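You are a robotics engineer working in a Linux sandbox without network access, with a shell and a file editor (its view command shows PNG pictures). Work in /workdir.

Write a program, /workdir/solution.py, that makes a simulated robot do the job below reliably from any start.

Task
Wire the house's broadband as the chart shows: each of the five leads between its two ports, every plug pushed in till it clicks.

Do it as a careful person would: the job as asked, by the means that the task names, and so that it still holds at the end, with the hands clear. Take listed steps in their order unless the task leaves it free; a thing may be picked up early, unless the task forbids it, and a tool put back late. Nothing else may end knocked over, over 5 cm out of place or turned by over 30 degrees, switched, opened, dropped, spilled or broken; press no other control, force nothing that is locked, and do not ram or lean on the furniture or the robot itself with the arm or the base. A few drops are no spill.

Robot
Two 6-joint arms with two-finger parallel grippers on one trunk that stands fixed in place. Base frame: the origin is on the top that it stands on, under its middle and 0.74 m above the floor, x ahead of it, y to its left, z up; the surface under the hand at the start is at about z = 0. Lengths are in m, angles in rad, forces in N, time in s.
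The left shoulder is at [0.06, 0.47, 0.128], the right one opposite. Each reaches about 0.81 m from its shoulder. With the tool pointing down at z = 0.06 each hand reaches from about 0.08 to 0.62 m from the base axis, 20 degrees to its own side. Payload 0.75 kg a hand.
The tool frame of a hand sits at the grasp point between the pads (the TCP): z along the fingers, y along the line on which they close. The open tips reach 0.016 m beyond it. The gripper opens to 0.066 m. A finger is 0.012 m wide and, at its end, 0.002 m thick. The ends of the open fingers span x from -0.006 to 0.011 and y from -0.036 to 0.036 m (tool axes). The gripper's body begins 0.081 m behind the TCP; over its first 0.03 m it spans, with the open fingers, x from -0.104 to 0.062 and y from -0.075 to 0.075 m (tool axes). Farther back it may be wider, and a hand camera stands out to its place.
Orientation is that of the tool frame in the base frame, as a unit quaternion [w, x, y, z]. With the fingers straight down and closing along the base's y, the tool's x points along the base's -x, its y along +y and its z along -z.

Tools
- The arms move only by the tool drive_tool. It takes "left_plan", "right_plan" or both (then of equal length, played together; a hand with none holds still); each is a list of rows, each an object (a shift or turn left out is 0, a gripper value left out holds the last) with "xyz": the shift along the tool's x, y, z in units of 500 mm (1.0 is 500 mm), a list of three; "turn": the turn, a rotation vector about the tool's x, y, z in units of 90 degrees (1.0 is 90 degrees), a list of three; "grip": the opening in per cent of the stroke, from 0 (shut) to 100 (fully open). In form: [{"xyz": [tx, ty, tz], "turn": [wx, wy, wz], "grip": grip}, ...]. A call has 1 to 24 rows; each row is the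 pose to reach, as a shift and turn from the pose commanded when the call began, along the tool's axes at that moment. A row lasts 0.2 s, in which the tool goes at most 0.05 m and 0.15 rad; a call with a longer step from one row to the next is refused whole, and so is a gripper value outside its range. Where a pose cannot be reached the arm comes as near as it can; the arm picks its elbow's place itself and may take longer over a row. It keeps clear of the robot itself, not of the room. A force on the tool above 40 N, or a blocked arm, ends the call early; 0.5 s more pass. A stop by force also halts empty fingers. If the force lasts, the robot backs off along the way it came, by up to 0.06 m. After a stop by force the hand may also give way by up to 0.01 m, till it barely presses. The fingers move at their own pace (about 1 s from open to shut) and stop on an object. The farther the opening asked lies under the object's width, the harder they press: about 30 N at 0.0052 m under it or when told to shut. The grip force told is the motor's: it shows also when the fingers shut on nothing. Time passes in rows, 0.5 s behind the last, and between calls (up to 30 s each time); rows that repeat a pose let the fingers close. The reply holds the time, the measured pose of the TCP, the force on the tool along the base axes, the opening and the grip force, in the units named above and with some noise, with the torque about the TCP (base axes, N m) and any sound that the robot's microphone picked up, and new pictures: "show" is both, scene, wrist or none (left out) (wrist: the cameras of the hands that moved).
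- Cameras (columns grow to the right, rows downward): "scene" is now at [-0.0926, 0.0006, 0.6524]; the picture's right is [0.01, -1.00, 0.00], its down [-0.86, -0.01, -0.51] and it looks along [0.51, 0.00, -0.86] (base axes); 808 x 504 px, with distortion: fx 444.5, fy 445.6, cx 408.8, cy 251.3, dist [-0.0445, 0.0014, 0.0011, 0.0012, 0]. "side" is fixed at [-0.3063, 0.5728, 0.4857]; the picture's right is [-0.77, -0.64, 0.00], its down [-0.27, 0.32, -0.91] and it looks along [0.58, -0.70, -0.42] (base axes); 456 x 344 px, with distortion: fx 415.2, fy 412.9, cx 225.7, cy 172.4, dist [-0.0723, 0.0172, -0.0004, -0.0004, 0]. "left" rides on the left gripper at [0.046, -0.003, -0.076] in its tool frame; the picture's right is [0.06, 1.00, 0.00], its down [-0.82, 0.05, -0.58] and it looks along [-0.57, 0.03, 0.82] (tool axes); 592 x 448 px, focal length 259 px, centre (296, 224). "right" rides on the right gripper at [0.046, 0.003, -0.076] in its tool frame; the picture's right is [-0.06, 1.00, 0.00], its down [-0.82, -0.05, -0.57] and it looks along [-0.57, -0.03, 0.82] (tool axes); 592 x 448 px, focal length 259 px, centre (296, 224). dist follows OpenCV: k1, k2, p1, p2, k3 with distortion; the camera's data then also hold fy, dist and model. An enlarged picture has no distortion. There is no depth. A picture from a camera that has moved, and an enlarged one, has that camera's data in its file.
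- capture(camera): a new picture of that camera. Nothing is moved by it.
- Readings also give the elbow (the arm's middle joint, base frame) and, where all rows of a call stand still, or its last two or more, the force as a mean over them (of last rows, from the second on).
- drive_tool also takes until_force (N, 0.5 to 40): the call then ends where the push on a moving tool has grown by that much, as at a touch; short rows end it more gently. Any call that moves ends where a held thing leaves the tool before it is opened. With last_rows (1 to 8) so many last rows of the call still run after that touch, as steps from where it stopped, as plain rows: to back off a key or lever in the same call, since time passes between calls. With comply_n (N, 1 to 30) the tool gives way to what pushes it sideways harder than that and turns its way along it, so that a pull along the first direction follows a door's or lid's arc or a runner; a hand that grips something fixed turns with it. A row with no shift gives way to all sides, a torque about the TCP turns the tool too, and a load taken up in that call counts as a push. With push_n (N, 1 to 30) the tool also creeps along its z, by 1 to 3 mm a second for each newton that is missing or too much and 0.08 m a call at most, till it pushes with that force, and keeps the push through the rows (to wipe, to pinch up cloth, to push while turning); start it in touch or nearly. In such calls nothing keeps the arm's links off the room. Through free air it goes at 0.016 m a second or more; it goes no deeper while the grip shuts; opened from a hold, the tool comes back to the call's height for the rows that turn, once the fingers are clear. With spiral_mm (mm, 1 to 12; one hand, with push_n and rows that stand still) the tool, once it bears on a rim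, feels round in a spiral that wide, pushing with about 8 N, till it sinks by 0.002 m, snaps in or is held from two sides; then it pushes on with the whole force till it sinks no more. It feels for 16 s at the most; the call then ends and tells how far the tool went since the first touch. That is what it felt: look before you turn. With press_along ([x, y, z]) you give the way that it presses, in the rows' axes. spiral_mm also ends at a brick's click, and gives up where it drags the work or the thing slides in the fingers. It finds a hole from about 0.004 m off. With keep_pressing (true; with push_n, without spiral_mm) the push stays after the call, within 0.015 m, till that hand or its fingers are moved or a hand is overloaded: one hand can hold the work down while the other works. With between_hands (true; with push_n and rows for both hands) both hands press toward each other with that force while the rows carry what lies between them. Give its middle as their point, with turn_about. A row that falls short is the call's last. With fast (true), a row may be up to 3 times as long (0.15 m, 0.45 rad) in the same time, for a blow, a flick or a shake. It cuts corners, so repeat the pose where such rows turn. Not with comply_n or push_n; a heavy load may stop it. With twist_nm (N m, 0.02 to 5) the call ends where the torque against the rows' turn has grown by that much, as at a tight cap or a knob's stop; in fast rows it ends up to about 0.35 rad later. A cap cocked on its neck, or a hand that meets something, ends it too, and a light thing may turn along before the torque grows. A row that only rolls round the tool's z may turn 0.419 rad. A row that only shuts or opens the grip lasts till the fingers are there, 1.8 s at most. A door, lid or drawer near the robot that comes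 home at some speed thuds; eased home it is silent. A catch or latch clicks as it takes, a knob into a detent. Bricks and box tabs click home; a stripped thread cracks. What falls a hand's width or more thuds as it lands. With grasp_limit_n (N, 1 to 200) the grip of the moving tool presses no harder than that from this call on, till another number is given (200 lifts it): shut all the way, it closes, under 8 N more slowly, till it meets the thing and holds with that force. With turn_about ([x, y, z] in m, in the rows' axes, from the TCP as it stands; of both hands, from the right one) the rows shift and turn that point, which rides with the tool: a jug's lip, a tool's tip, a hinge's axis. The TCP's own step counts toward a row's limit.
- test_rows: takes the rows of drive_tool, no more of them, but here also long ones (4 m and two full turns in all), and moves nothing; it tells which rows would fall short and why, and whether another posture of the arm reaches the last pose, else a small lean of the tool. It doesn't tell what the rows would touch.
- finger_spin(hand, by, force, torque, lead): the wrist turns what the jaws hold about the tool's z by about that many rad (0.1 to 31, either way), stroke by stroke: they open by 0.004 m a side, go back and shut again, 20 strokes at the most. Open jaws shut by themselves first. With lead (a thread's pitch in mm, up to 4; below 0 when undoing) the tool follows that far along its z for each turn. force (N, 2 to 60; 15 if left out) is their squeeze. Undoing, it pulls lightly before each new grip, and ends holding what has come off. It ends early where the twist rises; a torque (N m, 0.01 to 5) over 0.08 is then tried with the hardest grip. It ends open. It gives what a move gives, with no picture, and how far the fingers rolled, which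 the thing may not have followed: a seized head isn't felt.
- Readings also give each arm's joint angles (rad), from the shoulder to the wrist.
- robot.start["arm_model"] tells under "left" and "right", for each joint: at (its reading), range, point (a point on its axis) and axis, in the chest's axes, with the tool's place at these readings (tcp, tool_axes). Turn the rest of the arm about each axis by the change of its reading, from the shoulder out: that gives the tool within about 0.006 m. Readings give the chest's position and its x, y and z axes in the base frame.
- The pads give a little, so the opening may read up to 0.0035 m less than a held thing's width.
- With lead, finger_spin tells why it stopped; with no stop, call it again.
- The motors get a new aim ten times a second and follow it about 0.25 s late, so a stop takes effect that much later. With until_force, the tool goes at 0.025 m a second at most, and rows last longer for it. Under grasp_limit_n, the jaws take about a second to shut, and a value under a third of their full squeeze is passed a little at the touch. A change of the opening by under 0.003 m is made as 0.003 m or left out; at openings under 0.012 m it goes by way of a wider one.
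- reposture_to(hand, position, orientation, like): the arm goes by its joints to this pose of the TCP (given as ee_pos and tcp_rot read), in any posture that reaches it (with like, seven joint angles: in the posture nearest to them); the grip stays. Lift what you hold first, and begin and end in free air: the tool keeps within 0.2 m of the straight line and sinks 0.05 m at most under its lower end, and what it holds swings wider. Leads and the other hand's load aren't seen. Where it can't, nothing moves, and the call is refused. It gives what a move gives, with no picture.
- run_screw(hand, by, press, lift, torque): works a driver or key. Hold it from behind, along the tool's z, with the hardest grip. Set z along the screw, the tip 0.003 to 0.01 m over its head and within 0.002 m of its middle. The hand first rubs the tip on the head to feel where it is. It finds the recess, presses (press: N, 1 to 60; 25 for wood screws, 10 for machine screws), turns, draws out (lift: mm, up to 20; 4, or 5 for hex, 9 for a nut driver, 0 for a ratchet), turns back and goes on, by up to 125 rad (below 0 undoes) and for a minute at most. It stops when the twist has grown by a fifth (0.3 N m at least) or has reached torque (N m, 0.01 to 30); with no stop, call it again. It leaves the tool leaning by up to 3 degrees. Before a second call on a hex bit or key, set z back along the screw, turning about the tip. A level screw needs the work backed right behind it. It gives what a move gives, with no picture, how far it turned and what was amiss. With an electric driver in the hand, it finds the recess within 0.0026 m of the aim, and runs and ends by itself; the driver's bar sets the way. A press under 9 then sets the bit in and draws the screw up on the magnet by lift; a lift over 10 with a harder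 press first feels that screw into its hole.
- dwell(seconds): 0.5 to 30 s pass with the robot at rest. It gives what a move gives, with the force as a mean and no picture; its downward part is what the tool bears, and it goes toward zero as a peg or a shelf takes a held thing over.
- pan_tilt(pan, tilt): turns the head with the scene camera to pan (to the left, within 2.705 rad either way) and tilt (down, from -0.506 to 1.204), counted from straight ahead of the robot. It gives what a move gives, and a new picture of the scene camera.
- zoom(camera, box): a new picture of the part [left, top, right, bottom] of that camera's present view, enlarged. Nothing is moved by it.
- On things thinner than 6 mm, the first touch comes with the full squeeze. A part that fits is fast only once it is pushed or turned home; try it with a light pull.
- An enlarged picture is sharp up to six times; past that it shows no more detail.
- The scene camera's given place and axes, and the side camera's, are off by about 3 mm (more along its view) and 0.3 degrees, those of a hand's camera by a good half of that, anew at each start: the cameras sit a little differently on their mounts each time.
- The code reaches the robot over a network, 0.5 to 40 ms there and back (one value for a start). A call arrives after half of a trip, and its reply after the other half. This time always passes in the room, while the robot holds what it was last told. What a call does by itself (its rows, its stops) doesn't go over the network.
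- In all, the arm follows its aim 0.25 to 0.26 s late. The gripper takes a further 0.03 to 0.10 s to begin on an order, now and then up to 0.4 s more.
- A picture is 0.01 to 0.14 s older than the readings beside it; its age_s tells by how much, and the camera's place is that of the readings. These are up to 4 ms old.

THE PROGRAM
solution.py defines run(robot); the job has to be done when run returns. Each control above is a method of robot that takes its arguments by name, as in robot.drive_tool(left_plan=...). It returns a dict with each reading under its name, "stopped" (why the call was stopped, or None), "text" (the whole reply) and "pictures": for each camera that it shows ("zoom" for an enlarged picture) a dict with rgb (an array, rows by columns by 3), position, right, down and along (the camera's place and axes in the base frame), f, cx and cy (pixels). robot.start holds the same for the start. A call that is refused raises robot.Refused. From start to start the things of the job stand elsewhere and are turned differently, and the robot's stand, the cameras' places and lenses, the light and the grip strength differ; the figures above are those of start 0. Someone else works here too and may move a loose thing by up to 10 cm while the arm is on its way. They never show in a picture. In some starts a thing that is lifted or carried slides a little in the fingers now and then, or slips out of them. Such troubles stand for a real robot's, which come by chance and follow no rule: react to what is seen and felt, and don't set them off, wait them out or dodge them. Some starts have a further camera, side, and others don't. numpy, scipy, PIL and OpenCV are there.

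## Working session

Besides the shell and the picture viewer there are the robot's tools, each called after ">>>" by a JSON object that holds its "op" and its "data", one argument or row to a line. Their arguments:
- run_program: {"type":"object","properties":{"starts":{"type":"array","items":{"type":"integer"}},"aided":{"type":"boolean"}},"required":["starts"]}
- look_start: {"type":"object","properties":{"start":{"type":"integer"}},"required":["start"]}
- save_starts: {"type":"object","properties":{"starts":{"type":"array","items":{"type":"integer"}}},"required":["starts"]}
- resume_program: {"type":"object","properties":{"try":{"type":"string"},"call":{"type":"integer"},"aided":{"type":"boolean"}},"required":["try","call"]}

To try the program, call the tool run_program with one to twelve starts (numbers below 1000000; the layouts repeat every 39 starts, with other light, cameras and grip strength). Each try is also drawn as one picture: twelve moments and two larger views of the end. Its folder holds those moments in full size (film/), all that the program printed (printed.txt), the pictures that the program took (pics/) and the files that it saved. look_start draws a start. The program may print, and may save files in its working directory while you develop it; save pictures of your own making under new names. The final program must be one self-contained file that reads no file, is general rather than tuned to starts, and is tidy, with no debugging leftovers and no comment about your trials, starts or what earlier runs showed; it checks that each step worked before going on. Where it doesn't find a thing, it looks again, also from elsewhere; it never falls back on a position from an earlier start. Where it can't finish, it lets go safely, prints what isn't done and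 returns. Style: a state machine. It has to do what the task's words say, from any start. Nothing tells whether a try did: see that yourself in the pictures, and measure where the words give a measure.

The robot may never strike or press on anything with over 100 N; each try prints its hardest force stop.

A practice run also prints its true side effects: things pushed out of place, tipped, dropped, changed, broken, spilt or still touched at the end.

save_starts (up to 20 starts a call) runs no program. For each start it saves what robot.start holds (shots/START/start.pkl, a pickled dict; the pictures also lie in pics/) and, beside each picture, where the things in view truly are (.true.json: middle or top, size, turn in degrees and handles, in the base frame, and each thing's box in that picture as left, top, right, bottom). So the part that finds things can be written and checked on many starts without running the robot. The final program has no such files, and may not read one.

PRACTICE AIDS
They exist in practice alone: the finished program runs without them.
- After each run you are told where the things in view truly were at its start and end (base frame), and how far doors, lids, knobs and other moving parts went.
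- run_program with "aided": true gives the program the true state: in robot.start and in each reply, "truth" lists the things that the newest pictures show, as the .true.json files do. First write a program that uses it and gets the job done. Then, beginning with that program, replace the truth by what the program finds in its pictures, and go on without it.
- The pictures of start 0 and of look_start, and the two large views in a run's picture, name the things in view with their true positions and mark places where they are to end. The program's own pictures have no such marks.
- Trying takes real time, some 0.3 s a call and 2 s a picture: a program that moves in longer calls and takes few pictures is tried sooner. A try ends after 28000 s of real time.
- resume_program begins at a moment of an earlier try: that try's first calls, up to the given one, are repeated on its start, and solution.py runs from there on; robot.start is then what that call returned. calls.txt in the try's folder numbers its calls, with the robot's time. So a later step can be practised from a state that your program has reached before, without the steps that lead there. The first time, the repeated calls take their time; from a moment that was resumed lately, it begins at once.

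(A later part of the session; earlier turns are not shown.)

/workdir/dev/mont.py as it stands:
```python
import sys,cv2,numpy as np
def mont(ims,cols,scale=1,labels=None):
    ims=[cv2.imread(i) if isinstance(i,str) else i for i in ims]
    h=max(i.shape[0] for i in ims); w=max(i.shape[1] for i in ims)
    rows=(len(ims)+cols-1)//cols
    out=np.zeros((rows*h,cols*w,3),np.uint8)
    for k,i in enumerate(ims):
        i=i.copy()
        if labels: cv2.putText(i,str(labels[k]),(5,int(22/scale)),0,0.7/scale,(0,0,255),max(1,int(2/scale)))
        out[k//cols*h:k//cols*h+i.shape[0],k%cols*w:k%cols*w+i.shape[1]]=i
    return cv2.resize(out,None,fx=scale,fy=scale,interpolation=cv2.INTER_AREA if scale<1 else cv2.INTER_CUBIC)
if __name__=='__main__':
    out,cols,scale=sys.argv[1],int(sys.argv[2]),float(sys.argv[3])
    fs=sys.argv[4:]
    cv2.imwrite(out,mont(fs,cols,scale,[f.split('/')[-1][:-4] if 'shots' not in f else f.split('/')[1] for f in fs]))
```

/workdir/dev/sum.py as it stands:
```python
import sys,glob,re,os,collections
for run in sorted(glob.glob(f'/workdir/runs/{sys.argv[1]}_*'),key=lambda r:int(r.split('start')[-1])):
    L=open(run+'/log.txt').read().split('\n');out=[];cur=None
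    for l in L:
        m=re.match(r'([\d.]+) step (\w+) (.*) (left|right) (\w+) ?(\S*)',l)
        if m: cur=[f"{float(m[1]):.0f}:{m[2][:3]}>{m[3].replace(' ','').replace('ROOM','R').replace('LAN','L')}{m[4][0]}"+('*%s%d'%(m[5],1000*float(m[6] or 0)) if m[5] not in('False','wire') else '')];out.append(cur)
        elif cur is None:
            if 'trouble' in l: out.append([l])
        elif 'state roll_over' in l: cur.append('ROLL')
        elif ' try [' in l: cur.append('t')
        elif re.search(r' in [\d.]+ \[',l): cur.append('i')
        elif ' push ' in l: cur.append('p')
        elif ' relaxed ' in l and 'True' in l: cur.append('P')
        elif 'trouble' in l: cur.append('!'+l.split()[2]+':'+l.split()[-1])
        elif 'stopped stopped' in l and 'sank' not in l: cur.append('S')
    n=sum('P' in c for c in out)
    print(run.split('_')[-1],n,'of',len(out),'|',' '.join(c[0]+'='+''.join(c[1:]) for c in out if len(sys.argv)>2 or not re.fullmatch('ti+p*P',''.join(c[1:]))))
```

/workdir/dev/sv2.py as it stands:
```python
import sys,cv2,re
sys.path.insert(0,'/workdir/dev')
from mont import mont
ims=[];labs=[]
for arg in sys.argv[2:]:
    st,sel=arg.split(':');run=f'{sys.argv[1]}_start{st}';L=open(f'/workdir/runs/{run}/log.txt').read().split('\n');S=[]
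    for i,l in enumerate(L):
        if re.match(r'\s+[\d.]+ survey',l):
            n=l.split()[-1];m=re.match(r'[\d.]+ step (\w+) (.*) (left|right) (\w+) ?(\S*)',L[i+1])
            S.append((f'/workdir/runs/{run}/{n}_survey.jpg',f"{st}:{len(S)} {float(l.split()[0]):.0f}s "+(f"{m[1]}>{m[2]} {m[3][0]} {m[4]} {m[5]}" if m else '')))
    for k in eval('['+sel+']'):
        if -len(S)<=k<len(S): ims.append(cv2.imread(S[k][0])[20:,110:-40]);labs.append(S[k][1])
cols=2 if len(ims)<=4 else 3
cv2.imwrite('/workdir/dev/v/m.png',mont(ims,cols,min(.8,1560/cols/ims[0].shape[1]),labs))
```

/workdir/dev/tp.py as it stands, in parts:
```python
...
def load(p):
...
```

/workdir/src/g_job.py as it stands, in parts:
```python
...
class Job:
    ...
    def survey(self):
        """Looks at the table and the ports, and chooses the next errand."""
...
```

View /workdir/dev/v/m.png

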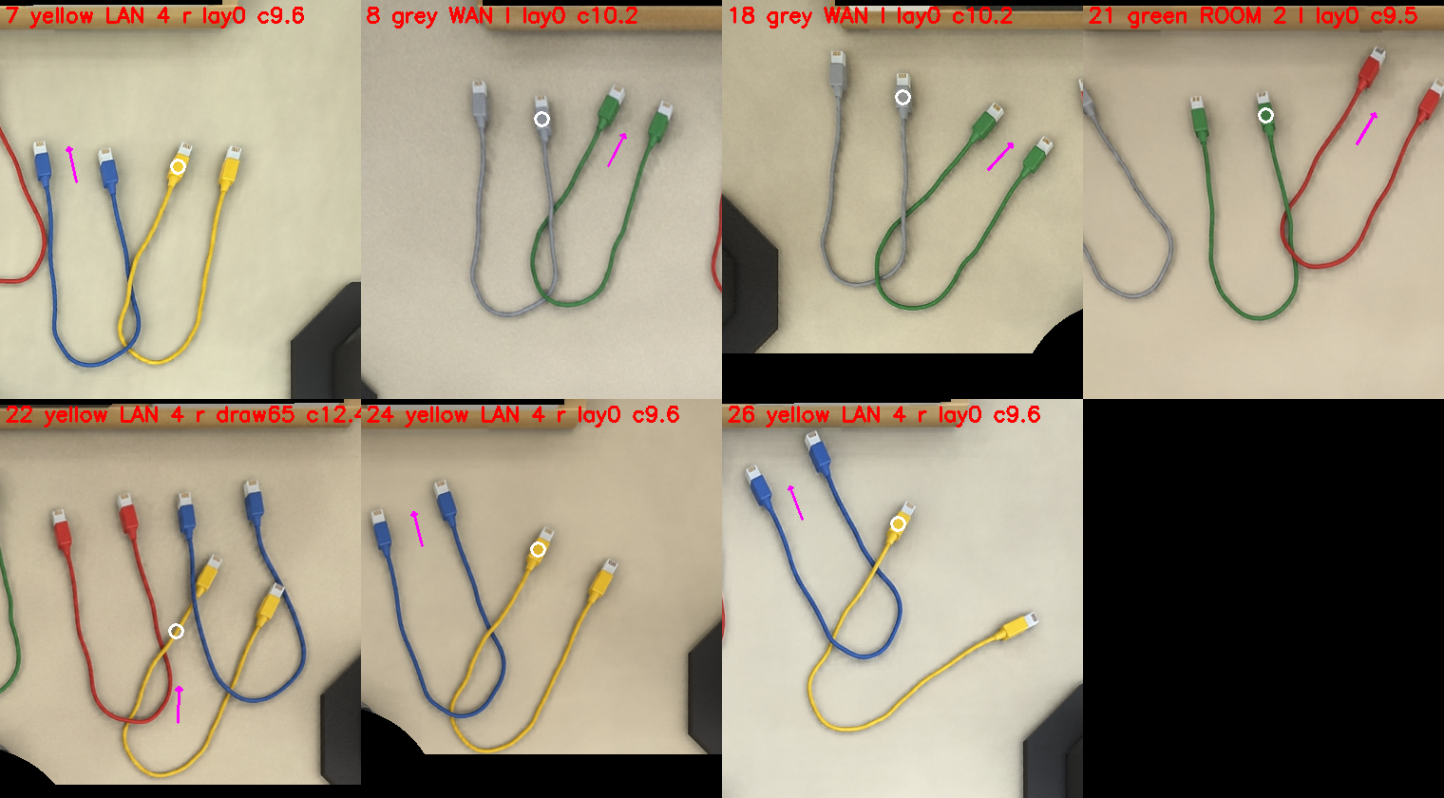

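>>> {"op": "run_program", "data": {
  "starts": [7,8,18,21,22,24,26]
}}

```text
start 7: the program ran to its end; ended at 694 s after 409 calls; force stops 0; side effects: none; picture: runs/051_start7/film.png
truly, at the start (base frame, m): grey lead middle [0.261, 0.342, 0.003]; grey plug middle [0.391, 0.349, 0.006], turned -103.0 degrees; grey plug middle [0.374, 0.278, 0.006], turned -103.0 degrees; blue lead middle [0.162, -0.153, 0.004]; blue plug middle [0.288, -0.102, 0.006], turned -80.0 degrees; blue plug middle [0.28, -0.172, 0.006], turned -78.0 degrees; green lead middle [0.249, 0.152, 0.003]; green plug middle [0.378, 0.157, 0.006], turned -104.0 degrees; green plug middle [0.361, 0.087, 0.006], turned -104.0 degrees; yellow lead middle [0.165, -0.238, 0.004]; yellow plug middle [0.286, -0.247, 0.006], turned -111.0 degrees; yellow plug middle [0.282, -0.3, 0.006], turned -105.0 degrees; red lead middle [0.25, -0.048, 0.003]; red plug middle [0.353, 0.031, 0.006], turned -69.0 degrees; red plug middle [0.379, -0.036, 0.006], turned -69.0 degrees; wiring chart middle [0.647, -0.002, 0.173], turned -89.0 degrees
truly, at the end (base frame, m): grey lead middle [0.303, 0.182, 0.028]; grey plug middle [0.423, 0.235, 0.054], turned -91.0 degrees; grey plug middle [0.424, 0.134, 0.054], turned -90.0 degrees; blue lead middle [0.308, -0.065, 0.025]; blue plug middle [0.423, 0.019, 0.054], turned -88.0 degrees; blue plug middle [0.424, -0.112, 0.054], turned -90.0 degrees; green lead middle [0.314, -0.033, 0.033]; green plug middle [0.423, 0.088, 0.054], turned -90.0 degrees; green plug middle [0.424, -0.154, 0.054], turned -91.0 degrees; yellow lead middle [0.308, -0.105, 0.03]; yellow plug middle [0.424, -0.014, 0.054], turned -90.0 degrees; yellow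 plug middle [0.424, -0.196, 0.054], turned -91.0 degrees; red lead middle [0.326, -0.091, 0.03]; red plug middle [0.424, 0.054, 0.054], turned -90.0 degrees; red plug middle [0.424, -0.238, 0.054], turned -92.0 degrees

start 8: the program ran to its end; ended at 804 s after 456 calls; force stops 0; side effects: none; picture: runs/051_start8/film.png
truly, at the start (base frame, m): grey lead middle [0.272, 0.223, 0.004]; grey plug middle [0.403, 0.255, 0.006], turned -88.0 degrees; grey plug middle [0.388, 0.19, 0.007], turned -86.0 degrees; blue lead middle [0.171, -0.058, 0.003]; blue plug middle [0.299, -0.042, 0.006], turned -99.0 degrees; blue plug middle [0.288, -0.113, 0.006], turned -99.0 degrees; green lead middle [0.278, 0.145, 0.004]; green plug middle [0.4, 0.12, 0.006], turned -117.0 degrees; green plug middle [0.383, 0.068, 0.006], turned -113.0 degrees; yellow lead middle [0.276, -0.255, 0.003]; yellow plug middle [0.398, -0.212, 0.006], turned -86.0 degrees; yellow plug middle [0.402, -0.284, 0.006], turned -87.0 degrees; red lead middle [0.281, -0.037, 0.004]; red plug middle [0.409, -0.016, 0.006], turned -96.0 degrees; red plug middle [0.401, -0.088, 0.006], turned -96.0 degrees; wiring chart middle [0.697, -0.036, 0.173], turned -89.0 degrees
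truly, at the end (base frame, m): grey lead middle [0.353, 0.133, 0.028]; grey plug middle [0.474, 0.185, 0.054], turned -91.0 degrees; grey plug middle [0.474, 0.084, 0.054], turned -90.0 degrees; blue lead middle [0.356, -0.102, 0.027]; blue plug middle [0.474, -0.03, 0.054], turned -90.0 degrees; blue plug middle [0.474, -0.162, 0.054], turned -90.0 degrees; green lead middle [0.364, -0.083, 0.033]; green plug middle [0.473, 0.038, 0.054], turned -90.0 degrees; green plug middle [0.474, -0.204, 0.054], turned -91.0 degrees; yellow lead middle [0.358, -0.155, 0.03]; yellow plug middle [0.474, -0.064, 0.054], turned -90.0 degrees; yellow plug middle [0.474, -0.246, 0.054], turned -91.0 degrees; red lead middle [0.377, -0.142, 0.028]; red plug middle [0.474, 0.004, 0.054], turned -90.0 degrees; red plug middle [0.474, -0.288, 0.054], turned -91.0 degrees
hover: the green lead is not where it was seen

start 18: the program ran to its end; ended at 1277 s after 641 calls; force stops 1, the hardest at 40 N; side effects: none; picture: runs/051_start18/film.png
truly, at the start (base frame, m): grey lead middle [0.15, 0.274, 0.004]; grey plug middle [0.285, 0.302, 0.006], turned -90.0 degrees; grey plug middle [0.262, 0.233, 0.006], turned -90.0 degrees; blue lead middle [0.099, -0.131, 0.003]; blue plug middle [0.225, -0.103, 0.006], turned -94.0 degrees; blue plug middle [0.22, -0.175, 0.006], turned -94.0 degrees; green lead middle [0.117, 0.195, 0.004]; green plug middle [0.233, 0.147, 0.006], turned -129.0 degrees; green plug middle [0.197, 0.093, 0.006], turned -126.0 degrees; yellow lead middle [0.143, -0.277, 0.003]; yellow plug middle [0.271, -0.256, 0.006], turned -97.0 degrees; yellow plug middle [0.262, -0.328, 0.006], turned -97.0 degrees; red lead middle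 [0.147, -0.032, 0.003]; red plug middle [0.258, 0.036, 0.006], turned -75.0 degrees; red plug middle [0.277, -0.034, 0.006], turned -75.0 degrees; wiring chart middle [0.548, -0.036, 0.173], turned -90.0 degrees
truly, at the end (base frame, m): grey lead middle [0.192, 0.12, 0.019]; grey plug middle [0.249, 0.245, 0.006], turned -43.0 degrees; grey plug middle [0.324, 0.133, 0.054], turned -88.0 degrees; blue lead middle [0.213, -0.074, 0.022]; blue plug middle [0.324, 0.02, 0.054], turned -89.0 degrees; blue plug middle [0.324, -0.112, 0.054], turned -89.0 degrees; green lead middle [0.215, -0.023, 0.033]; green plug middle [0.324, 0.088, 0.054], turned -90.0 degrees; green plug middle [0.323, -0.153, 0.054], turned -92.0 degrees; yellow lead middle [0.208, -0.105, 0.03]; yellow plug middle [0.324, -0.014, 0.054], turned -90.0 degrees; yellow plug middle [0.324, -0.196, 0.054], turned -90.0 degrees; red lead middle [0.227, -0.09, 0.029]; red plug middle [0.324, 0.054, 0.054], turned -90.0 degrees; red plug middle [0.324, -0.238, 0.054], turned -91.0 degrees
descend: the fingers did not get down beside the lead
hover: the grey lead is not where it was seen
hover: the grey lead is not where it was seen
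hover: the grey lead is not where it was seen
hover: the grey lead is not where it was seen
hover: the grey lead is not where it was seen
hover: the grey lead is not where it was seen
hover: the grey lead is not where it was seen
hover: the grey lead is not where it was seen
hover: the grey lead is not where it was seen
grasp: the fingers did not close on the lead alone
let_go: the left arm stopped in row 1 (left hand): the force on the tool passed its limit at 40 N (the readings are from after the stop); the commanded pose is now the measured one
survey: too many tries
Not done: the grey lead is not in LINE.

start 21: the program ran to its end; ended at 1288 s after 681 calls; force stops 0; side effects: none; picture: runs/051_start21/film.png
truly, at the start (base frame, m): grey lead middle [0.285, 0.267, 0.003]; grey plug middle [0.376, 0.359, 0.006], turned -61.0 degrees; grey plug middle [0.411, 0.297, 0.006], turned -61.0 degrees; blue lead middle [0.235, -0.154, 0.003]; blue plug middle [0.36, -0.123, 0.006], turned -92.0 degrees; blue plug middle [0.357, -0.195, 0.006], turned -92.0 degrees; green lead middle [0.266, 0.118, 0.004]; green plug middle [0.386, 0.172, 0.006], turned -81.0 degrees; green plug middle [0.392, 0.102, 0.007], turned -79.0 degrees; yellow lead middle [0.226, -0.282, 0.003]; yellow plug middle [0.354, -0.261, 0.006], turned -97.0 degrees; yellow plug middle [0.345, -0.333, 0.006], turned -97.0 degrees; red lead middle [0.314, 0.022, 0.004]; red plug middle [0.44, -0.007, 0.006], turned -119.0 degrees; red plug middle [0.406, -0.07, 0.006], turned -120.0 degrees; wiring chart middle [0.696, 0.006, 0.173], turned -91.0 degrees
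truly, at the end (base frame, m): grey lead middle [0.353, 0.183, 0.028]; grey plug middle [0.474, 0.235, 0.054], turned -90.0 degrees; grey plug middle [0.473, 0.134, 0.054], turned -90.0 degrees; blue lead middle [0.355, -0.049, 0.027]; blue plug middle [0.474, 0.02, 0.054], turned -90.0 degrees; blue plug middle [0.474, -0.112, 0.054], turned -90.0 degrees; green lead middle [0.366, -0.031, 0.029]; green plug middle [0.474, 0.088, 0.054], turned -90.0 degrees; green plug middle [0.474, -0.154, 0.054], turned -91.0 degrees; yellow lead middle [0.23, -0.305, 0.003]; yellow plug middle [0.354, -0.267, 0.006], turned -91.0 degrees; yellow plug middle [0.353, -0.35, 0.006], turned -90.0 degrees; red lead middle [0.293, -0.239, 0.017]; red plug middle [0.224, -0.083, 0.006], turned 1.0 degrees; red plug middle [0.473, -0.238, 0.054], turned -89.0 degrees
carry: the plug has slid too far in the fingers
survey: too many tries
Not done: the yellow lead is not in LAN 4.
Not done: the yellow lead is not in ROOM 3.
Not done: the red lead is not in LAN 2.

start 22: the program ran to its end; ended at 1131 s after 653 calls; force stops 6, the hardest at 53 N; side effects: none; picture: runs/051_start22/film.png
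truly, at the start (base frame, m): grey lead middle [0.19, 0.191, 0.003]; grey plug middle [0.312, 0.233, 0.006], turned -87.0 degrees; grey plug middle [0.315, 0.161, 0.006], turned -87.0 degrees; blue lead middle [0.177, -0.288, 0.006]; blue plug middle [0.289, -0.225, 0.006], turned -82.0 degrees; blue plug middle [0.302, -0.296, 0.006], turned -81.0 degrees; green lead middle [0.188, 0.001, 0.003]; green plug middle [0.306, 0.055, 0.006], turned -82.0 degrees; green plug middle [0.316, -0.017, 0.006], turned -82.0 degrees; yellow lead middle [0.099, -0.222, 0.004]; yellow plug middle [0.225, -0.245, 0.007], turned -118.0 degrees; yellow plug middle [0.195, -0.311, 0.006], turned -117.0 degrees; red lead middle [0.159, -0.157, 0.004]; red plug middle [0.272, -0.094, 0.006], turned -77.0 degrees; red plug middle [0.289, -0.163, 0.006], turned -76.0 degrees; wiring chart middle [0.591, -0.126, 0.173], turned -92.0 degrees
truly, at the end (base frame, m): grey lead middle [0.254, 0.082, 0.029]; grey plug middle [0.374, 0.135, 0.054], turned -90.0 degrees; grey plug middle [0.374, 0.034, 0.054], turned -90.0 degrees; blue lead middle [0.258, -0.143, 0.024]; blue plug middle [0.374, -0.08, 0.054], turned -90.0 degrees; blue plug middle [0.374, -0.212, 0.054], turned -90.0 degrees; green lead middle [0.266, -0.131, 0.028]; green plug middle [0.374, -0.012, 0.054], turned -89.0 degrees; green plug middle [0.374, -0.254, 0.054], turned -91.0 degrees; yellow lead middle [0.295, -0.192, 0.039]; yellow plug middle [0.374, -0.114, 0.054], turned -90.0 degrees; yellow plug middle [0.374, -0.296, 0.054], turned -90.0 degrees; red lead middle [0.278, -0.181, 0.034]; red plug middle [0.374, -0.046, 0.054], turned -89.0 degrees; red plug middle [0.374, -0.337, 0.054], turned -92.0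 degrees
descend: the right arm stopped in row 5 (right hand): the force on the tool passed its limit at 44 N (the readings are from after the stop); the commanded pose is now the measured one
descend: the right arm stopped in row 5 (right hand): the force on the tool passed its limit at 52 N (the readings are from after the stop); the commanded pose is now the measured one
descend: the right arm stopped in row 6 (right hand): the force on the tool passed its limit at 53 N (the readings are from after the stop); the commanded pose is now the measured one
grasp: the fingers did not close on the lead alone
descend: the right arm stopped in row 6 (right hand): the force on the tool passed its limit at 48 N (the readings are from after the stop); the commanded pose is now the measured one
grasp: the right arm stopped in row 1 (right hand): the force on the tool passed its limit at 49 N (the readings are from after the stop); the commanded pose is now the measured one
hover: the yellow lead is not where it was seen
descend: the yellow lead is not where it was seen
descend: the fingers did not get down beside the lead
descend: the right arm stopped in row 4 (right hand): the force on the tool passed its limit at 41 N (the readings are from after the stop); the commanded pose is now the measured one
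descend: the fingers did not get down beside the lead
descend: the red lead is not where it was seen
back_off: the plug did not go into LAN 4
lift: the plug has slid too far in the fingers

start 24: the program ran to its end; ended at 1289 s after 588 calls; force stops 0; side effects: none; picture: runs/051_start24/film.png
truly, at the start (base frame, m): grey lead middle [0.082, 0.285, 0.003]; grey plug middle [0.202, 0.334, 0.006], turned -84.0 degrees; grey plug middle [0.209, 0.262, 0.006], turned -84.0 degrees; blue lead middle [0.121, -0.118, 0.004]; blue plug middle [0.225, -0.047, 0.006], turned -76.0 degrees; blue plug middle [0.255, -0.114, 0.006], turned -71.0 degrees; green lead middle [0.06, 0.111, 0.004]; green plug middle [0.179, 0.152, 0.006], turned -91.0 degrees; green plug middle [0.19, 0.065, 0.006], turned -96.0 degrees; yellow lead middle [0.081, -0.184, 0.004]; yellow plug middle [0.207, -0.209, 0.007], turned -117.0 degrees; yellow plug middle [0.174, -0.275, 0.006], turned -118.0 degrees; red lead middle [0.146, 0.163, 0.003]; red plug middle [0.279, 0.168, 0.006], turned -104.0 degrees; red plug middle [0.254, 0.1, 0.006], turned -101.0 degrees; wiring chart middle [0.535, 0.029, 0.173], turned -89.0 degrees
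truly, at the end (base frame, m): grey lead middle [0.082, 0.286, 0.003]; grey plug middle [0.202, 0.334, 0.006], turned -84.0 degrees; grey plug middle [0.209, 0.262, 0.006], turned -85.0 degrees; blue lead middle [0.21, -0.017, 0.031]; blue plug middle [0.324, 0.07, 0.054], turned -91.0 degrees; blue plug middle [0.324, -0.062, 0.054], turned -90.0 degrees; green lead middle [0.214, 0.017, 0.032]; green plug middle [0.323, 0.137, 0.054], turned -88.0 degrees; green plug middle [0.324, -0.104, 0.054], turned -92.0 degrees; yellow lead middle [0.208, -0.055, 0.029]; yellow plug middle [0.324, 0.036, 0.054], turned -89.0 degrees; yellow plug middle [0.324, -0.146, 0.054], turned -92.0 degrees; red lead middle [0.223, -0.043, 0.041]; red plug middle [0.324, 0.104, 0.054], turned -90.0 degrees; red plug middle [0.324, -0.188, 0.054], turned -90.0 degrees
hover: the grey lead is not where it was seen
hover: the grey lead is not where it was seen
hover: the grey lead is not where it was seen
hover: the grey lead is not where it was seen
hover: the grey lead is not where it was seen
hover: the grey lead is not where it was seen
hover: the grey lead is not where it was seen
hover: the grey lead is not where it was seen
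hover: the grey lead is not where it was seen
hover: the grey lead is not where it was seen
hover: the grey lead is not where it was seen
survey: too many tries
Not done: the grey lead is not in WAN.
Not done: the grey lead is not in LINE.

start 26: the program ran to its end; ended at 898 s after 524 calls; force stops 0; side effects: none; picture: runs/051_start26/film.png
truly, at the start (base frame, m): grey lead middle [0.247, 0.274, 0.003]; grey plug middle [0.359, 0.339, 0.006], turned -76.0 degrees; grey plug middle [0.376, 0.269, 0.006], turned -76.0 degrees; blue lead middle [0.274, -0.176, 0.004]; blue plug middle [0.368, -0.09, 0.006], turned -64.0 degrees; blue plug middle [0.403, -0.152, 0.006], turned -66.0 degrees; green lead middle [0.191, 0.104, 0.003]; green plug middle [0.297, 0.178, 0.006], turned -71.0 degrees; green plug middle [0.32, 0.11, 0.006], turned -71.0 degrees; yellow lead middle [0.188, -0.213, 0.003]; yellow plug middle [0.33, -0.236, 0.007], turned -120.0 degrees; yellow plug middle [0.221, -0.357, 0.006], turned -154.0 degrees; red lead middle [0.27, -0.006, 0.003]; red plug middle [0.392, 0.036, 0.006], turned -87.0 degrees; red plug middle [0.396, -0.036, 0.006], turned -87.0 degrees; wiring chart middle [0.646, -0.074, 0.173], turned -90.0 degrees
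truly, at the end (base frame, m): grey lead middle [0.304, 0.182, 0.029]; grey plug middle [0.424, 0.235, 0.054], turned -90.0 degrees; grey plug middle [0.424, 0.134, 0.054], turned -90.0 degrees; blue lead middle [0.308, -0.038, 0.028]; blue plug middle [0.424, 0.02, 0.054], turned -90.0 degrees; blue plug middle [0.424, -0.112, 0.054], turned -91.0 degrees; green lead middle [0.314, -0.032, 0.034]; green plug middle [0.424, 0.088, 0.054], turned -90.0 degrees; green plug middle [0.423, -0.154, 0.054], turned -91.0 degrees; yellow lead middle [0.31, -0.118, 0.029]; yellow plug middle [0.424, -0.014, 0.054], turned -90.0 degrees; yellow plug middle [0.423, -0.196, 0.054], turned -90.0 degrees; red lead middle [0.324, -0.091, 0.031]; red plug middle [0.423, 0.053, 0.054], turned -88.0 degrees; red plug middle [0.424, -0.237, 0.054], turned -92.0 degrees
descend: the blue lead is not where it was seen
hover: the blue lead is not where it was seen
hover: the blue lead is not where it was seen
lift: the plug does not show in the fingers as it should
grasp: the fingers did not close on the lead alone
grasp: the fingers did not close on the lead alone
```

```bash
cd /workdir && ls runs | tail -8 && python3 dev/sum.py 051 1
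```

```text
050_start26
051_start18
051_start21
051_start22
051_start24
051_start26
051_start7
051_start8
start7 10 of 14 | 27:yel>L4r*layhook0= 64:blu>L3r=tiiipppP 118:blu>R1r=tiiipppP 171:red>R4r=tiiippP 221:red>L2l=tiiipP 271:yel>L4r*draw45= 301:yel>L4r*lay30= 340:yel>L4r=tiiipP 388:yel>R3r=tiiiippP 438:gre>R2l*lay0= 476:gre>R2r=tiiiippP 530:gre>L1l=tiiipP 578:gre>WANl=tiiiitiiiipppP 642:gre>LINEl=tiiipppP
start8 10 of 18 | 28:gre>WANl*layhook0= 62:red>R4r=tiiipppP 117:red>L2r=tiipppP 171:blu>R1r=tiiiippP 221:blu>L3r= 256:blu>L3r=tiiiippP 307:yel>L4r*draw65= 337:yel>L4r=tiiipP 382:yel>R3r*lay95= 418:yel>R3r=tiiipppP 472:gre>R2l*lay0= 508:gre>R2r=tiiippppP 567:gre>L1l=!hover:seen 586:gre>L1r*lay55= 621:gre>L1r*lay45= 657:gre>L1r=tiiipP 705:gre>WANl=tiiippP 756:gre>LINEl=tiiippP
start18 9 of 30 | 28:blu>L3r=tiiippppP 89:blu>R1r=tiiipP 135:red>R4r=tiiippP 185:red>L2l=!descend:lead 221:red>L2l*lay30= 259:red>L2l=tiiiitiiiipppP 328:yel>L4r=ttiiippP 384:yel>R3r=tiiiitiiipP 440:gre>R2l*lay0= 490:gre>R2r=tiiippP 541:gre>L1l*lay30= 586:gre>L1l=tiiiippP 638:gre>LINEr*lay45=!hover:seen 671:gre>LINEr*lay45=!hover:seen 703:gre>LINEr*lay45=!hover:seen 736:gre>LINEr*lay75=!hover:seen 770:gre>LINEr*lay85=!hover:seen 803:gre>LINEr*lay105=!hover:seen 836:gre>LINEr*lay115=!hover:seen 869:gre>LINEr*lay135=!hover:seen 909:gre>LINEr*lay145=!hover:seen 950:gre>WANl=tiiiipP 1005:gre>LINEl*lay45= 1044:gre>LINEl*lay45= 1078:gre>LINEl*lay65= 1111:gre>LINEl*lay45= 1144:gre>LINEl*lay45= 1180:gre>LINEl*lay105=!grasp:alone 1208:gre>LINEl*lay125=S!let_go:stop) 1244:gre>LINEl*lay45=!survey:tries
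start21 7 of 30 | 27:gre>R2l*layhook0= 64:red>R4r=tiiippP 116:red>L2r*lay0= 152:red>L2r*lay0= 192:red>L2r*lay0= 229:red>L2r*lay0= 265:red>L2r*lay0= 302:red>L2r*lay30= 344:red>L2r*lay30= 385:red>L2r*lay30= 424:red>L2r*lay0= 460:red>L2r*lay0= 497:red>L2r*lay0= 532:red>L2r*lay30= 572:red>L2r*lay30= 612:red>L2r*lay30= 653:red>L2r*lay30= 694:blu>L3r=!carry:fingers 741:red>L2r*lay30= 782:red>L2r*lay30= 823:blu>L3r=tiiippppP 886:blu>R1r=tiiipP 932:gre>R2r=tiiipP 981:gre>L1l=tiiippP 1031:red>L2r*draw65= 1058:gre>WANl=tiiiippP 1110:gre>LINEl=tiiipppP 1163:red>L2r*lay45= 1203:red>L2r*lay30= 1244:red>L2r*lay30=!survey:tries
start22 10 of 27 | 26:yel>L4r*drawhook65= 59:yel>L4r*drawhook165=S!descend:stop) 89:yel>L4r*drawhook185=S!descend:stop) 120:yel>L4r*drawhook205=S!descend:stop) 149:yel>L4r*drawhook85=!grasp:alone 183:yel>L4r*drawhook225=S!descend:stop) 212:yel>L4r*drawhook65= 242:blu>L3r=tiiipppP 297:blu>R1r=tiiiippP 347:yel>L4r*layhook55=S!grasp:stop) 377:yel>L4r*drawhook155=!hover:seen 394:yel>L4r*drawhook175=!descend:seen 431:yel>L4r*drawhook215=!descend:lead 467:yel>L4r*layhook45=S!descend:stop) 498:gre>R2r=tiiippP 548:gre>L1r=tiiiippppP 610:gre>WANl=tiiippP 660:gre>LINEl=tiiippP 710:yel>L4r*drawhook195=!descend:lead 747:red>R4r=!descend:seen 772:red>L2r=tiiippP 823:red>R4r=tiiipP 868:yel>R3r=tiiippppP 926:yel>L4r*lay30= 969:yel>L4r=tttiiiit!back_off:4 1042:yel>L4r=!lift:fingers 1076:yel>L4r=tiiippP
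start24 8 of 30 | 25:yel>L4r*layhook0= 60:blu>L3l=tiiipP 108:blu>R1r=ttiiiippP 164:yel>L4r=tiiiipppppP 229:yel>R3r=tiiippP 280:gre>L1l=tiiippP 328:gre>R2l*draw75= 360:gre>R2l*lay30= 399:gre>R2r=tiiippP 454:red>R4l*draw85= 483:red>R4l*lay0= 530:red>R4r=tiiippP 582:red>L2l*draw75= 612:red>L2l*draw45= 641:red>L2r*draw155= 678:red>L2r*draw45= 706:red>L2r*lay30= 745:red>L2l= 785:red>L2l=tiiippP 838:gre>LINEr*lay45=!hover:seen 870:gre>LINEr*lay65=!hover:seen 901:gre>LINEr*lay85=!hover:seen 936:gre>LINEr*lay105=!hover:seen 975:gre>LINEr*lay125=!hover:seen 1018:gre>LINEr*lay135=!hover:seen 1060:gre>LINEr*lay45=!hover:seen 1104:gre>LINEr*lay65=!hover:seen 1151:gre>LINEr*lay155=!hover:seen 1196:gre>LINEr*lay85=!hover:seen 1243:gre>LINEr*lay165=!hover:seen!survey:tries
start26 10 of 21 | 28:yel>L4r*layhook0= 62:red>R4r=tiiippP 112:red>L2r=tiiippppppP 184:blu>L3r=tiiipP 229:blu>R1r*lay30= 266:blu>R1r=!descend:seen 289:blu>R1r*lay30=!hover:seen 308:blu>R1r=!hover:seen 326:blu>R1r*lay45= 360:blu>R1r=!lift:should 396:blu>R1r=!grasp:alone 423:blu>R1r=!grasp:alone 450:blu>R1r*draw115= 481:blu>R1r*draw95= 514:blu>R1r=tiiiipP 563:yel>L4r=tiiippP 618:yel>R3r=tiiippP 671:gre>R2r=tiiipP 720:gre>L1l=tiiiitiiippP 782:gre>WANl=tiiiitiiippP 841:gre>LINEl=tiiiippppP
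```

```bash
cd /workdir && python3 dev/sv2.py 051 24:0,19 18:0,12 && grep -n " survey " runs/051_start24/log.txt | sed -n '1p;20p' | cut -c1-400
```

```text
17:24.6 state survey 
420:   453.5 survey red>ROOM 4 draw75 25.8 | red>ROOM 4 draw85 25.9 | red>ROOM 4 draw95 25.9 | red>ROOM 4 draw105 26.1 | red>ROOM 4 draw65 26.1 | red>ROOM 4 draw115 26.1 | red>ROOM 4 draw125 26.2 | red>ROOM 4 draw135 26.4 | red>ROOM 4 draw145 26.4 | red>ROOM 4 draw155 26.6 | red>ROOM 4 draw165 26.6 | red>LAN 2 wire0 26.7 s066
```

View /workdir/dev/v/m.png

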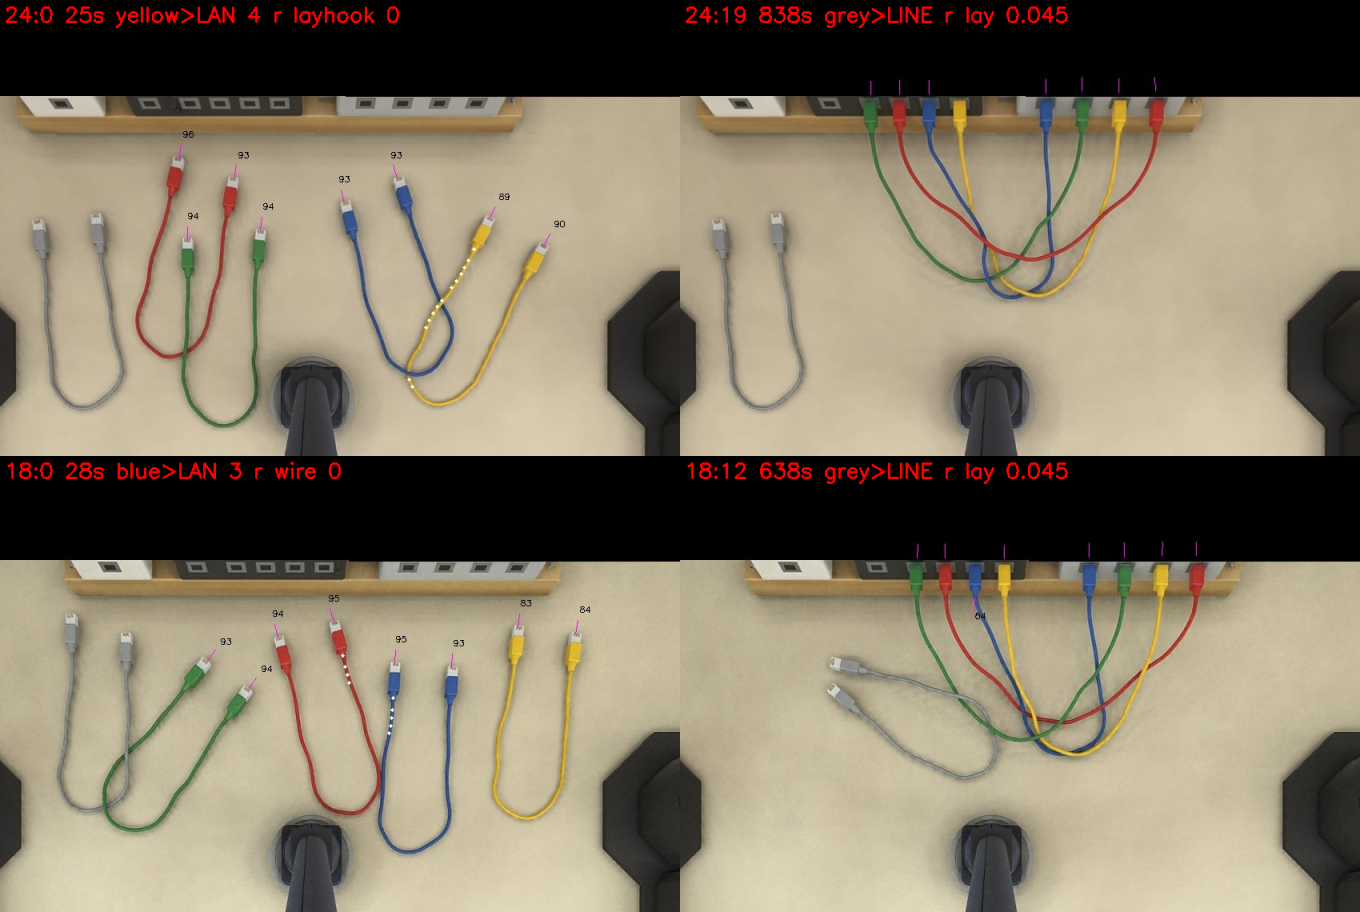

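```bash
cd /workdir/dev && cat tp.py tl.py lib0.py mont.py | head -130
```

```text
# replay planner on survey dumps
from vis import *
import time,types
G=src();globals().update(G)
def load(p):
    d=pickle.load(open(p,'rb'))
    if 'views' not in d: return None
    n=int(p.split('start')[1].split('/')[0])
    st=pickle.load(open(f'/workdir/shots/{n%39 if n%39<27 else 0}/start.pkl','rb'))
    rb=types.SimpleNamespace(start=st);arms=[Arm(rb,'left'),Arm(rb,'right')]
    for a,c in zip(arms,d['cal']): a.offset,a.twist=c
    P=Planner(arms,d['board'],d['chart']);P.wired=d['wired'];P.tried=d['tried']
    return P,Survey([unview(G,v) for v in d['views']],d['board'])
if __name__=='__main__':
  for run in sys.argv[1:]:
    for p in sorted(glob.glob(f'/workdir/runs/{run}*.pkl' if '/' in run else f'/workdir/runs/{run}/s*.pkl')):
        r=load(p)
        if r is None: continue
        P,S=r;t=time.time();s=P.next_step(S);t=time.time()-t
        sh={port:S.shows_plug(c,port_pose(P.board,port)) for c,ps in P.chart.items() for port in ps}
        pl=''
        if s and not s.to_port:
            c,tool=P.place_for(s,inv(s.grasp));q=inv(P.board)@ahead(tool@inv(s.grasp),s.behind);pl='from %s to %s yaw %.0f c%.1f'%(P.on_board(ahead(s.spot,s.behind)[:3,3])[:2],q[:2,3],yaw_of(q)/DEG,c)
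        print(p.split('start')[1][:-4],len(P.wired),s and (s.colour,s.port,s.arm.side[0],round(s.behind,3),round(float(s.cost),1)),pl,'%.1fs'%t,'min wired %.2f'%min([v for k,v in sh.items() if k in P.wired],default=1),'max free %.2f'%max(v for k,v in sh.items() if k not in P.wired))
from tp import *
from mont import mont
import time
seen={};ims=[];labs=[]
for run in sorted(glob.glob('/workdir/runs/0[4-9]*_start*')):
    for p in sorted(glob.glob(run+'/s00*.pkl')):
        if 'views' in pickle.load(open(p,'rb')): seen[int(run.split('start')[1])]=p;break
if len(sys.argv)>1:
    seen={}
    for a in sys.argv[1:]:
        r,ks=a.split(':');fs=sorted(glob.glob(f'/workdir/runs/{r}/*survey.jpg'))
        for k in eval('['+ks+']'): seen[r[9:]+':%d'%k]=fs[k].replace('_survey.jpg','.pkl')
for n,p in seen.items():
    P,S=load(p);t=time.time();s=P.next_step(S);t=time.time()-t
    if not s: print(n,None);continue
    d='%s %s %s %s %s%d c%.1f'%(n,s.end.colour,s.end.port,s.arm.side[0],s.errand,s.behind*1000,s.cost)
    print(d,[(e.colour,e.port) for e in P.ends if e.hook],'%.1fs'%t)
    if s.end.hook or len(sys.argv)>1:
        im=np.zeros(S.places.shape,np.float32)
        for j,t in enumerate(S.tones): im[S.source==j]=sample(t.view.rgb,t.view.pixels(move(inv(t.view.T),S.places)))[S.source==j]
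        im=np.ascontiguousarray(im[::-1,::-1,::-1].astype(np.uint8));X=lambda p:(int((S.ys[-1]-p[1])*1000),int((S.xs[-1]-p[0])*1000))
        cv2.circle(im,X(move(s.spot,GRASPED)),7,(255,255,255),2)
        if s.errand!='wire':
            T=(P.place_for if s.errand=='lay' else P.draw_for)(s,inv(s.grasp))[1]@inv(s.grasp)
            cv2.arrowedLine(im,X(move(T,[-.024,0,0])),X(move(T,[.013+s.behind*(s.errand=='lay'),0,0])),(255,0,255),2)
        u,v=X([P.board[0,3]+.03,s.spot[1,3]]);u=min(max(u,190),im.shape[1]-190)
        ims.append(im[v:v+420,u-190:u+190]);labs.append(d)
cv2.imwrite('/workdir/dev/v/m.png',mont(ims,4,.95,labs))
import numpy as np, cv2, pickle, time
from scipy.spatial.transform import Rotation as Rot
def quat2R(q): return Rot.from_quat([q[1],q[2],q[3],q[0]]).as_matrix()
DOWN=np.diag([-1.,1.,-1.])
def toolR(pitch=0,yaw=0,roll=0):
    # pitch: fingers lean forward (deg)
    return Rot.from_euler('z',yaw,degrees=True).as_matrix()@Rot.from_euler('x',roll,degrees=True).as_matrix()@Rot.from_euler('y',-pitch,degrees=True).as_matrix()@DOWN
class Arm:
    def __init__(s,robot,side):
        s.r=robot; s.side=side; s.last=robot.start
        s.p=np.array(robot.start[side+'_ee_pos']); s.R=quat2R(robot.start[side+'_tcp_rot'])
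    def meas(s): return np.array(s.last[s.side+'_ee_pos']),quat2R(s.last[s.side+'_tcp_rot'])
    def rows(s,p,R,grip=None,step=0.04,hold=0):
        p=np.array(p,float)
        d=s.R.T@(p-s.p); w=Rot.from_matrix(s.R.T@R).as_rotvec()
        n=int(max(1,np.ceil(np.linalg.norm(d)/step),np.ceil(np.linalg.norm(w)/0.13)))
        rows=[{'xyz':list(d*k/n/0.5),'turn':list(w*k/n/(np.pi/2))} for k in range(1,n+1)]
        rows+=[dict(rows[-1]) for _ in range(hold)]
        if grip is not None:
            for r in rows: r['grip']=grip
        return rows
    def go(s,p,R=None,grip=None,step=0.04,hold=0,**kw):
        if R is None: R=s.R
        rows=s.rows(p,R,grip,step,hold)
        s.last=s.r.drive_tool(**{s.side+'_plan':rows},**kw)
        s.p=np.array(p,float); s.R=R
        m,Rm=s.meas()
        print(s.side,'go',np.round(p,4),'err',np.round((m-s.p)*1000,1),'rot',np.round(np.degrees(Rot.from_matrix(Rm@R.T).as_rotvec()),2),'F',s.last[s.side+'_wrist_force'],'w',s.last[s.side+'_gripper_width'],s.last['stopped'],'t',s.last['time_s'])
        return s.last
import sys,cv2,numpy as np
def mont(ims,cols,scale=1,labels=None):
    ims=[cv2.imread(i) if isinstance(i,str) else i for i in ims]
    h=max(i.shape[0] for i in ims); w=max(i.shape[1] for i in ims)
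    rows=(len(ims)+cols-1)//cols
    out=np.zeros((rows*h,cols*w,3),np.uint8)
    for k,i in enumerate(ims):
        i=i.copy()
        if labels: cv2.putText(i,str(labels[k]),(5,int(22/scale)),0,0.7/scale,(0,0,255),max(1,int(2/scale)))
        out[k//cols*h:k//cols*h+i.shape[0],k%cols*w:k%cols*w+i.shape[1]]=i
    return cv2.resize(out,None,fx=scale,fy=scale,interpolation=cv2.INTER_AREA if scale<1 else cv2.INTER_CUBIC)
if __name__=='__main__':
    out,cols,scale=sys.argv[1],int(sys.argv[2]),float(sys.argv[3])
    fs=sys.argv[4:]
    cv2.imwrite(out,mont(fs,cols,scale,[f.split('/')[-1][:-4] if 'shots' not in f else f.split('/')[1] for f in fs]))
```

```bash
cd /workdir/dev && cat > tg.py <<'E'
from tp import *
from mont import mont
ims=[];labs=[]
for a in sys.argv[1:]:
    r,ks=a.split(':');fs=sorted(glob.glob(f'/workdir/runs/{r}/*survey.jpg'))
    for k in eval('['+ks+']'):
        P,S=load(fs[k].replace('_survey.jpg','.pkl'))
        m=S.maps['grey']*255
        ims.append(np.dstack([m,m,np.maximum(m,60*~S.open)])[::-1,::-1].astype(np.uint8).copy());labs.append(a)
        print(a,[(p.T[:2,3].round(3),round(p.score,2)) for p in S.plugs['grey']])
cv2.imwrite('/workdir/dev/v/m.png',mont(ims,2,.6,labs))
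E
python3 tg.py 051_start24:0 051_start18:0 051_start7:0 051_start22:0
```

```text
051_start24:0 [(array([-0.06, -0.55]), 0.57), (array([-0.07, -0.55]), 0.57)]
051_start18:0 [(array([-0.02, -0.54]), 0.6), (array([-0.05, -0.54]), 0.59), (array([-0.07, -0.47]), 0.59), (array([-0.07, -0.54]), 0.58), (array([-0.05, -0.47]), 0.58)]
051_start7:0 [(array([0.38, 0.28]), 0.94), (array([0.4 , 0.34]), 0.93), (array([ 0.01, -0.55]), 0.64), (array([ 0.05, -0.01]), 0.62), (array([0.01, 0.55]), 0.62), (array([0.  , 0.55]), 0.6), (array([ 0.08, -0.56]), 0.57), (array([ 0.49, -0.29]), 0.55)]
051_start22:0 [(array([0.32, 0.23]), 0.94), (array([0.33, 0.16]), 0.94), (array([ 0.03, -0.56]), 0.64), (array([-0.03, -0.54]), 0.63), (array([-0.01, -0.54]), 0.6), (array([ 0.06, -0.58]), 0.59), (array([0.07, 0.56]), 0.59), (array([-0.04, -0.47]), 0.58)]
```

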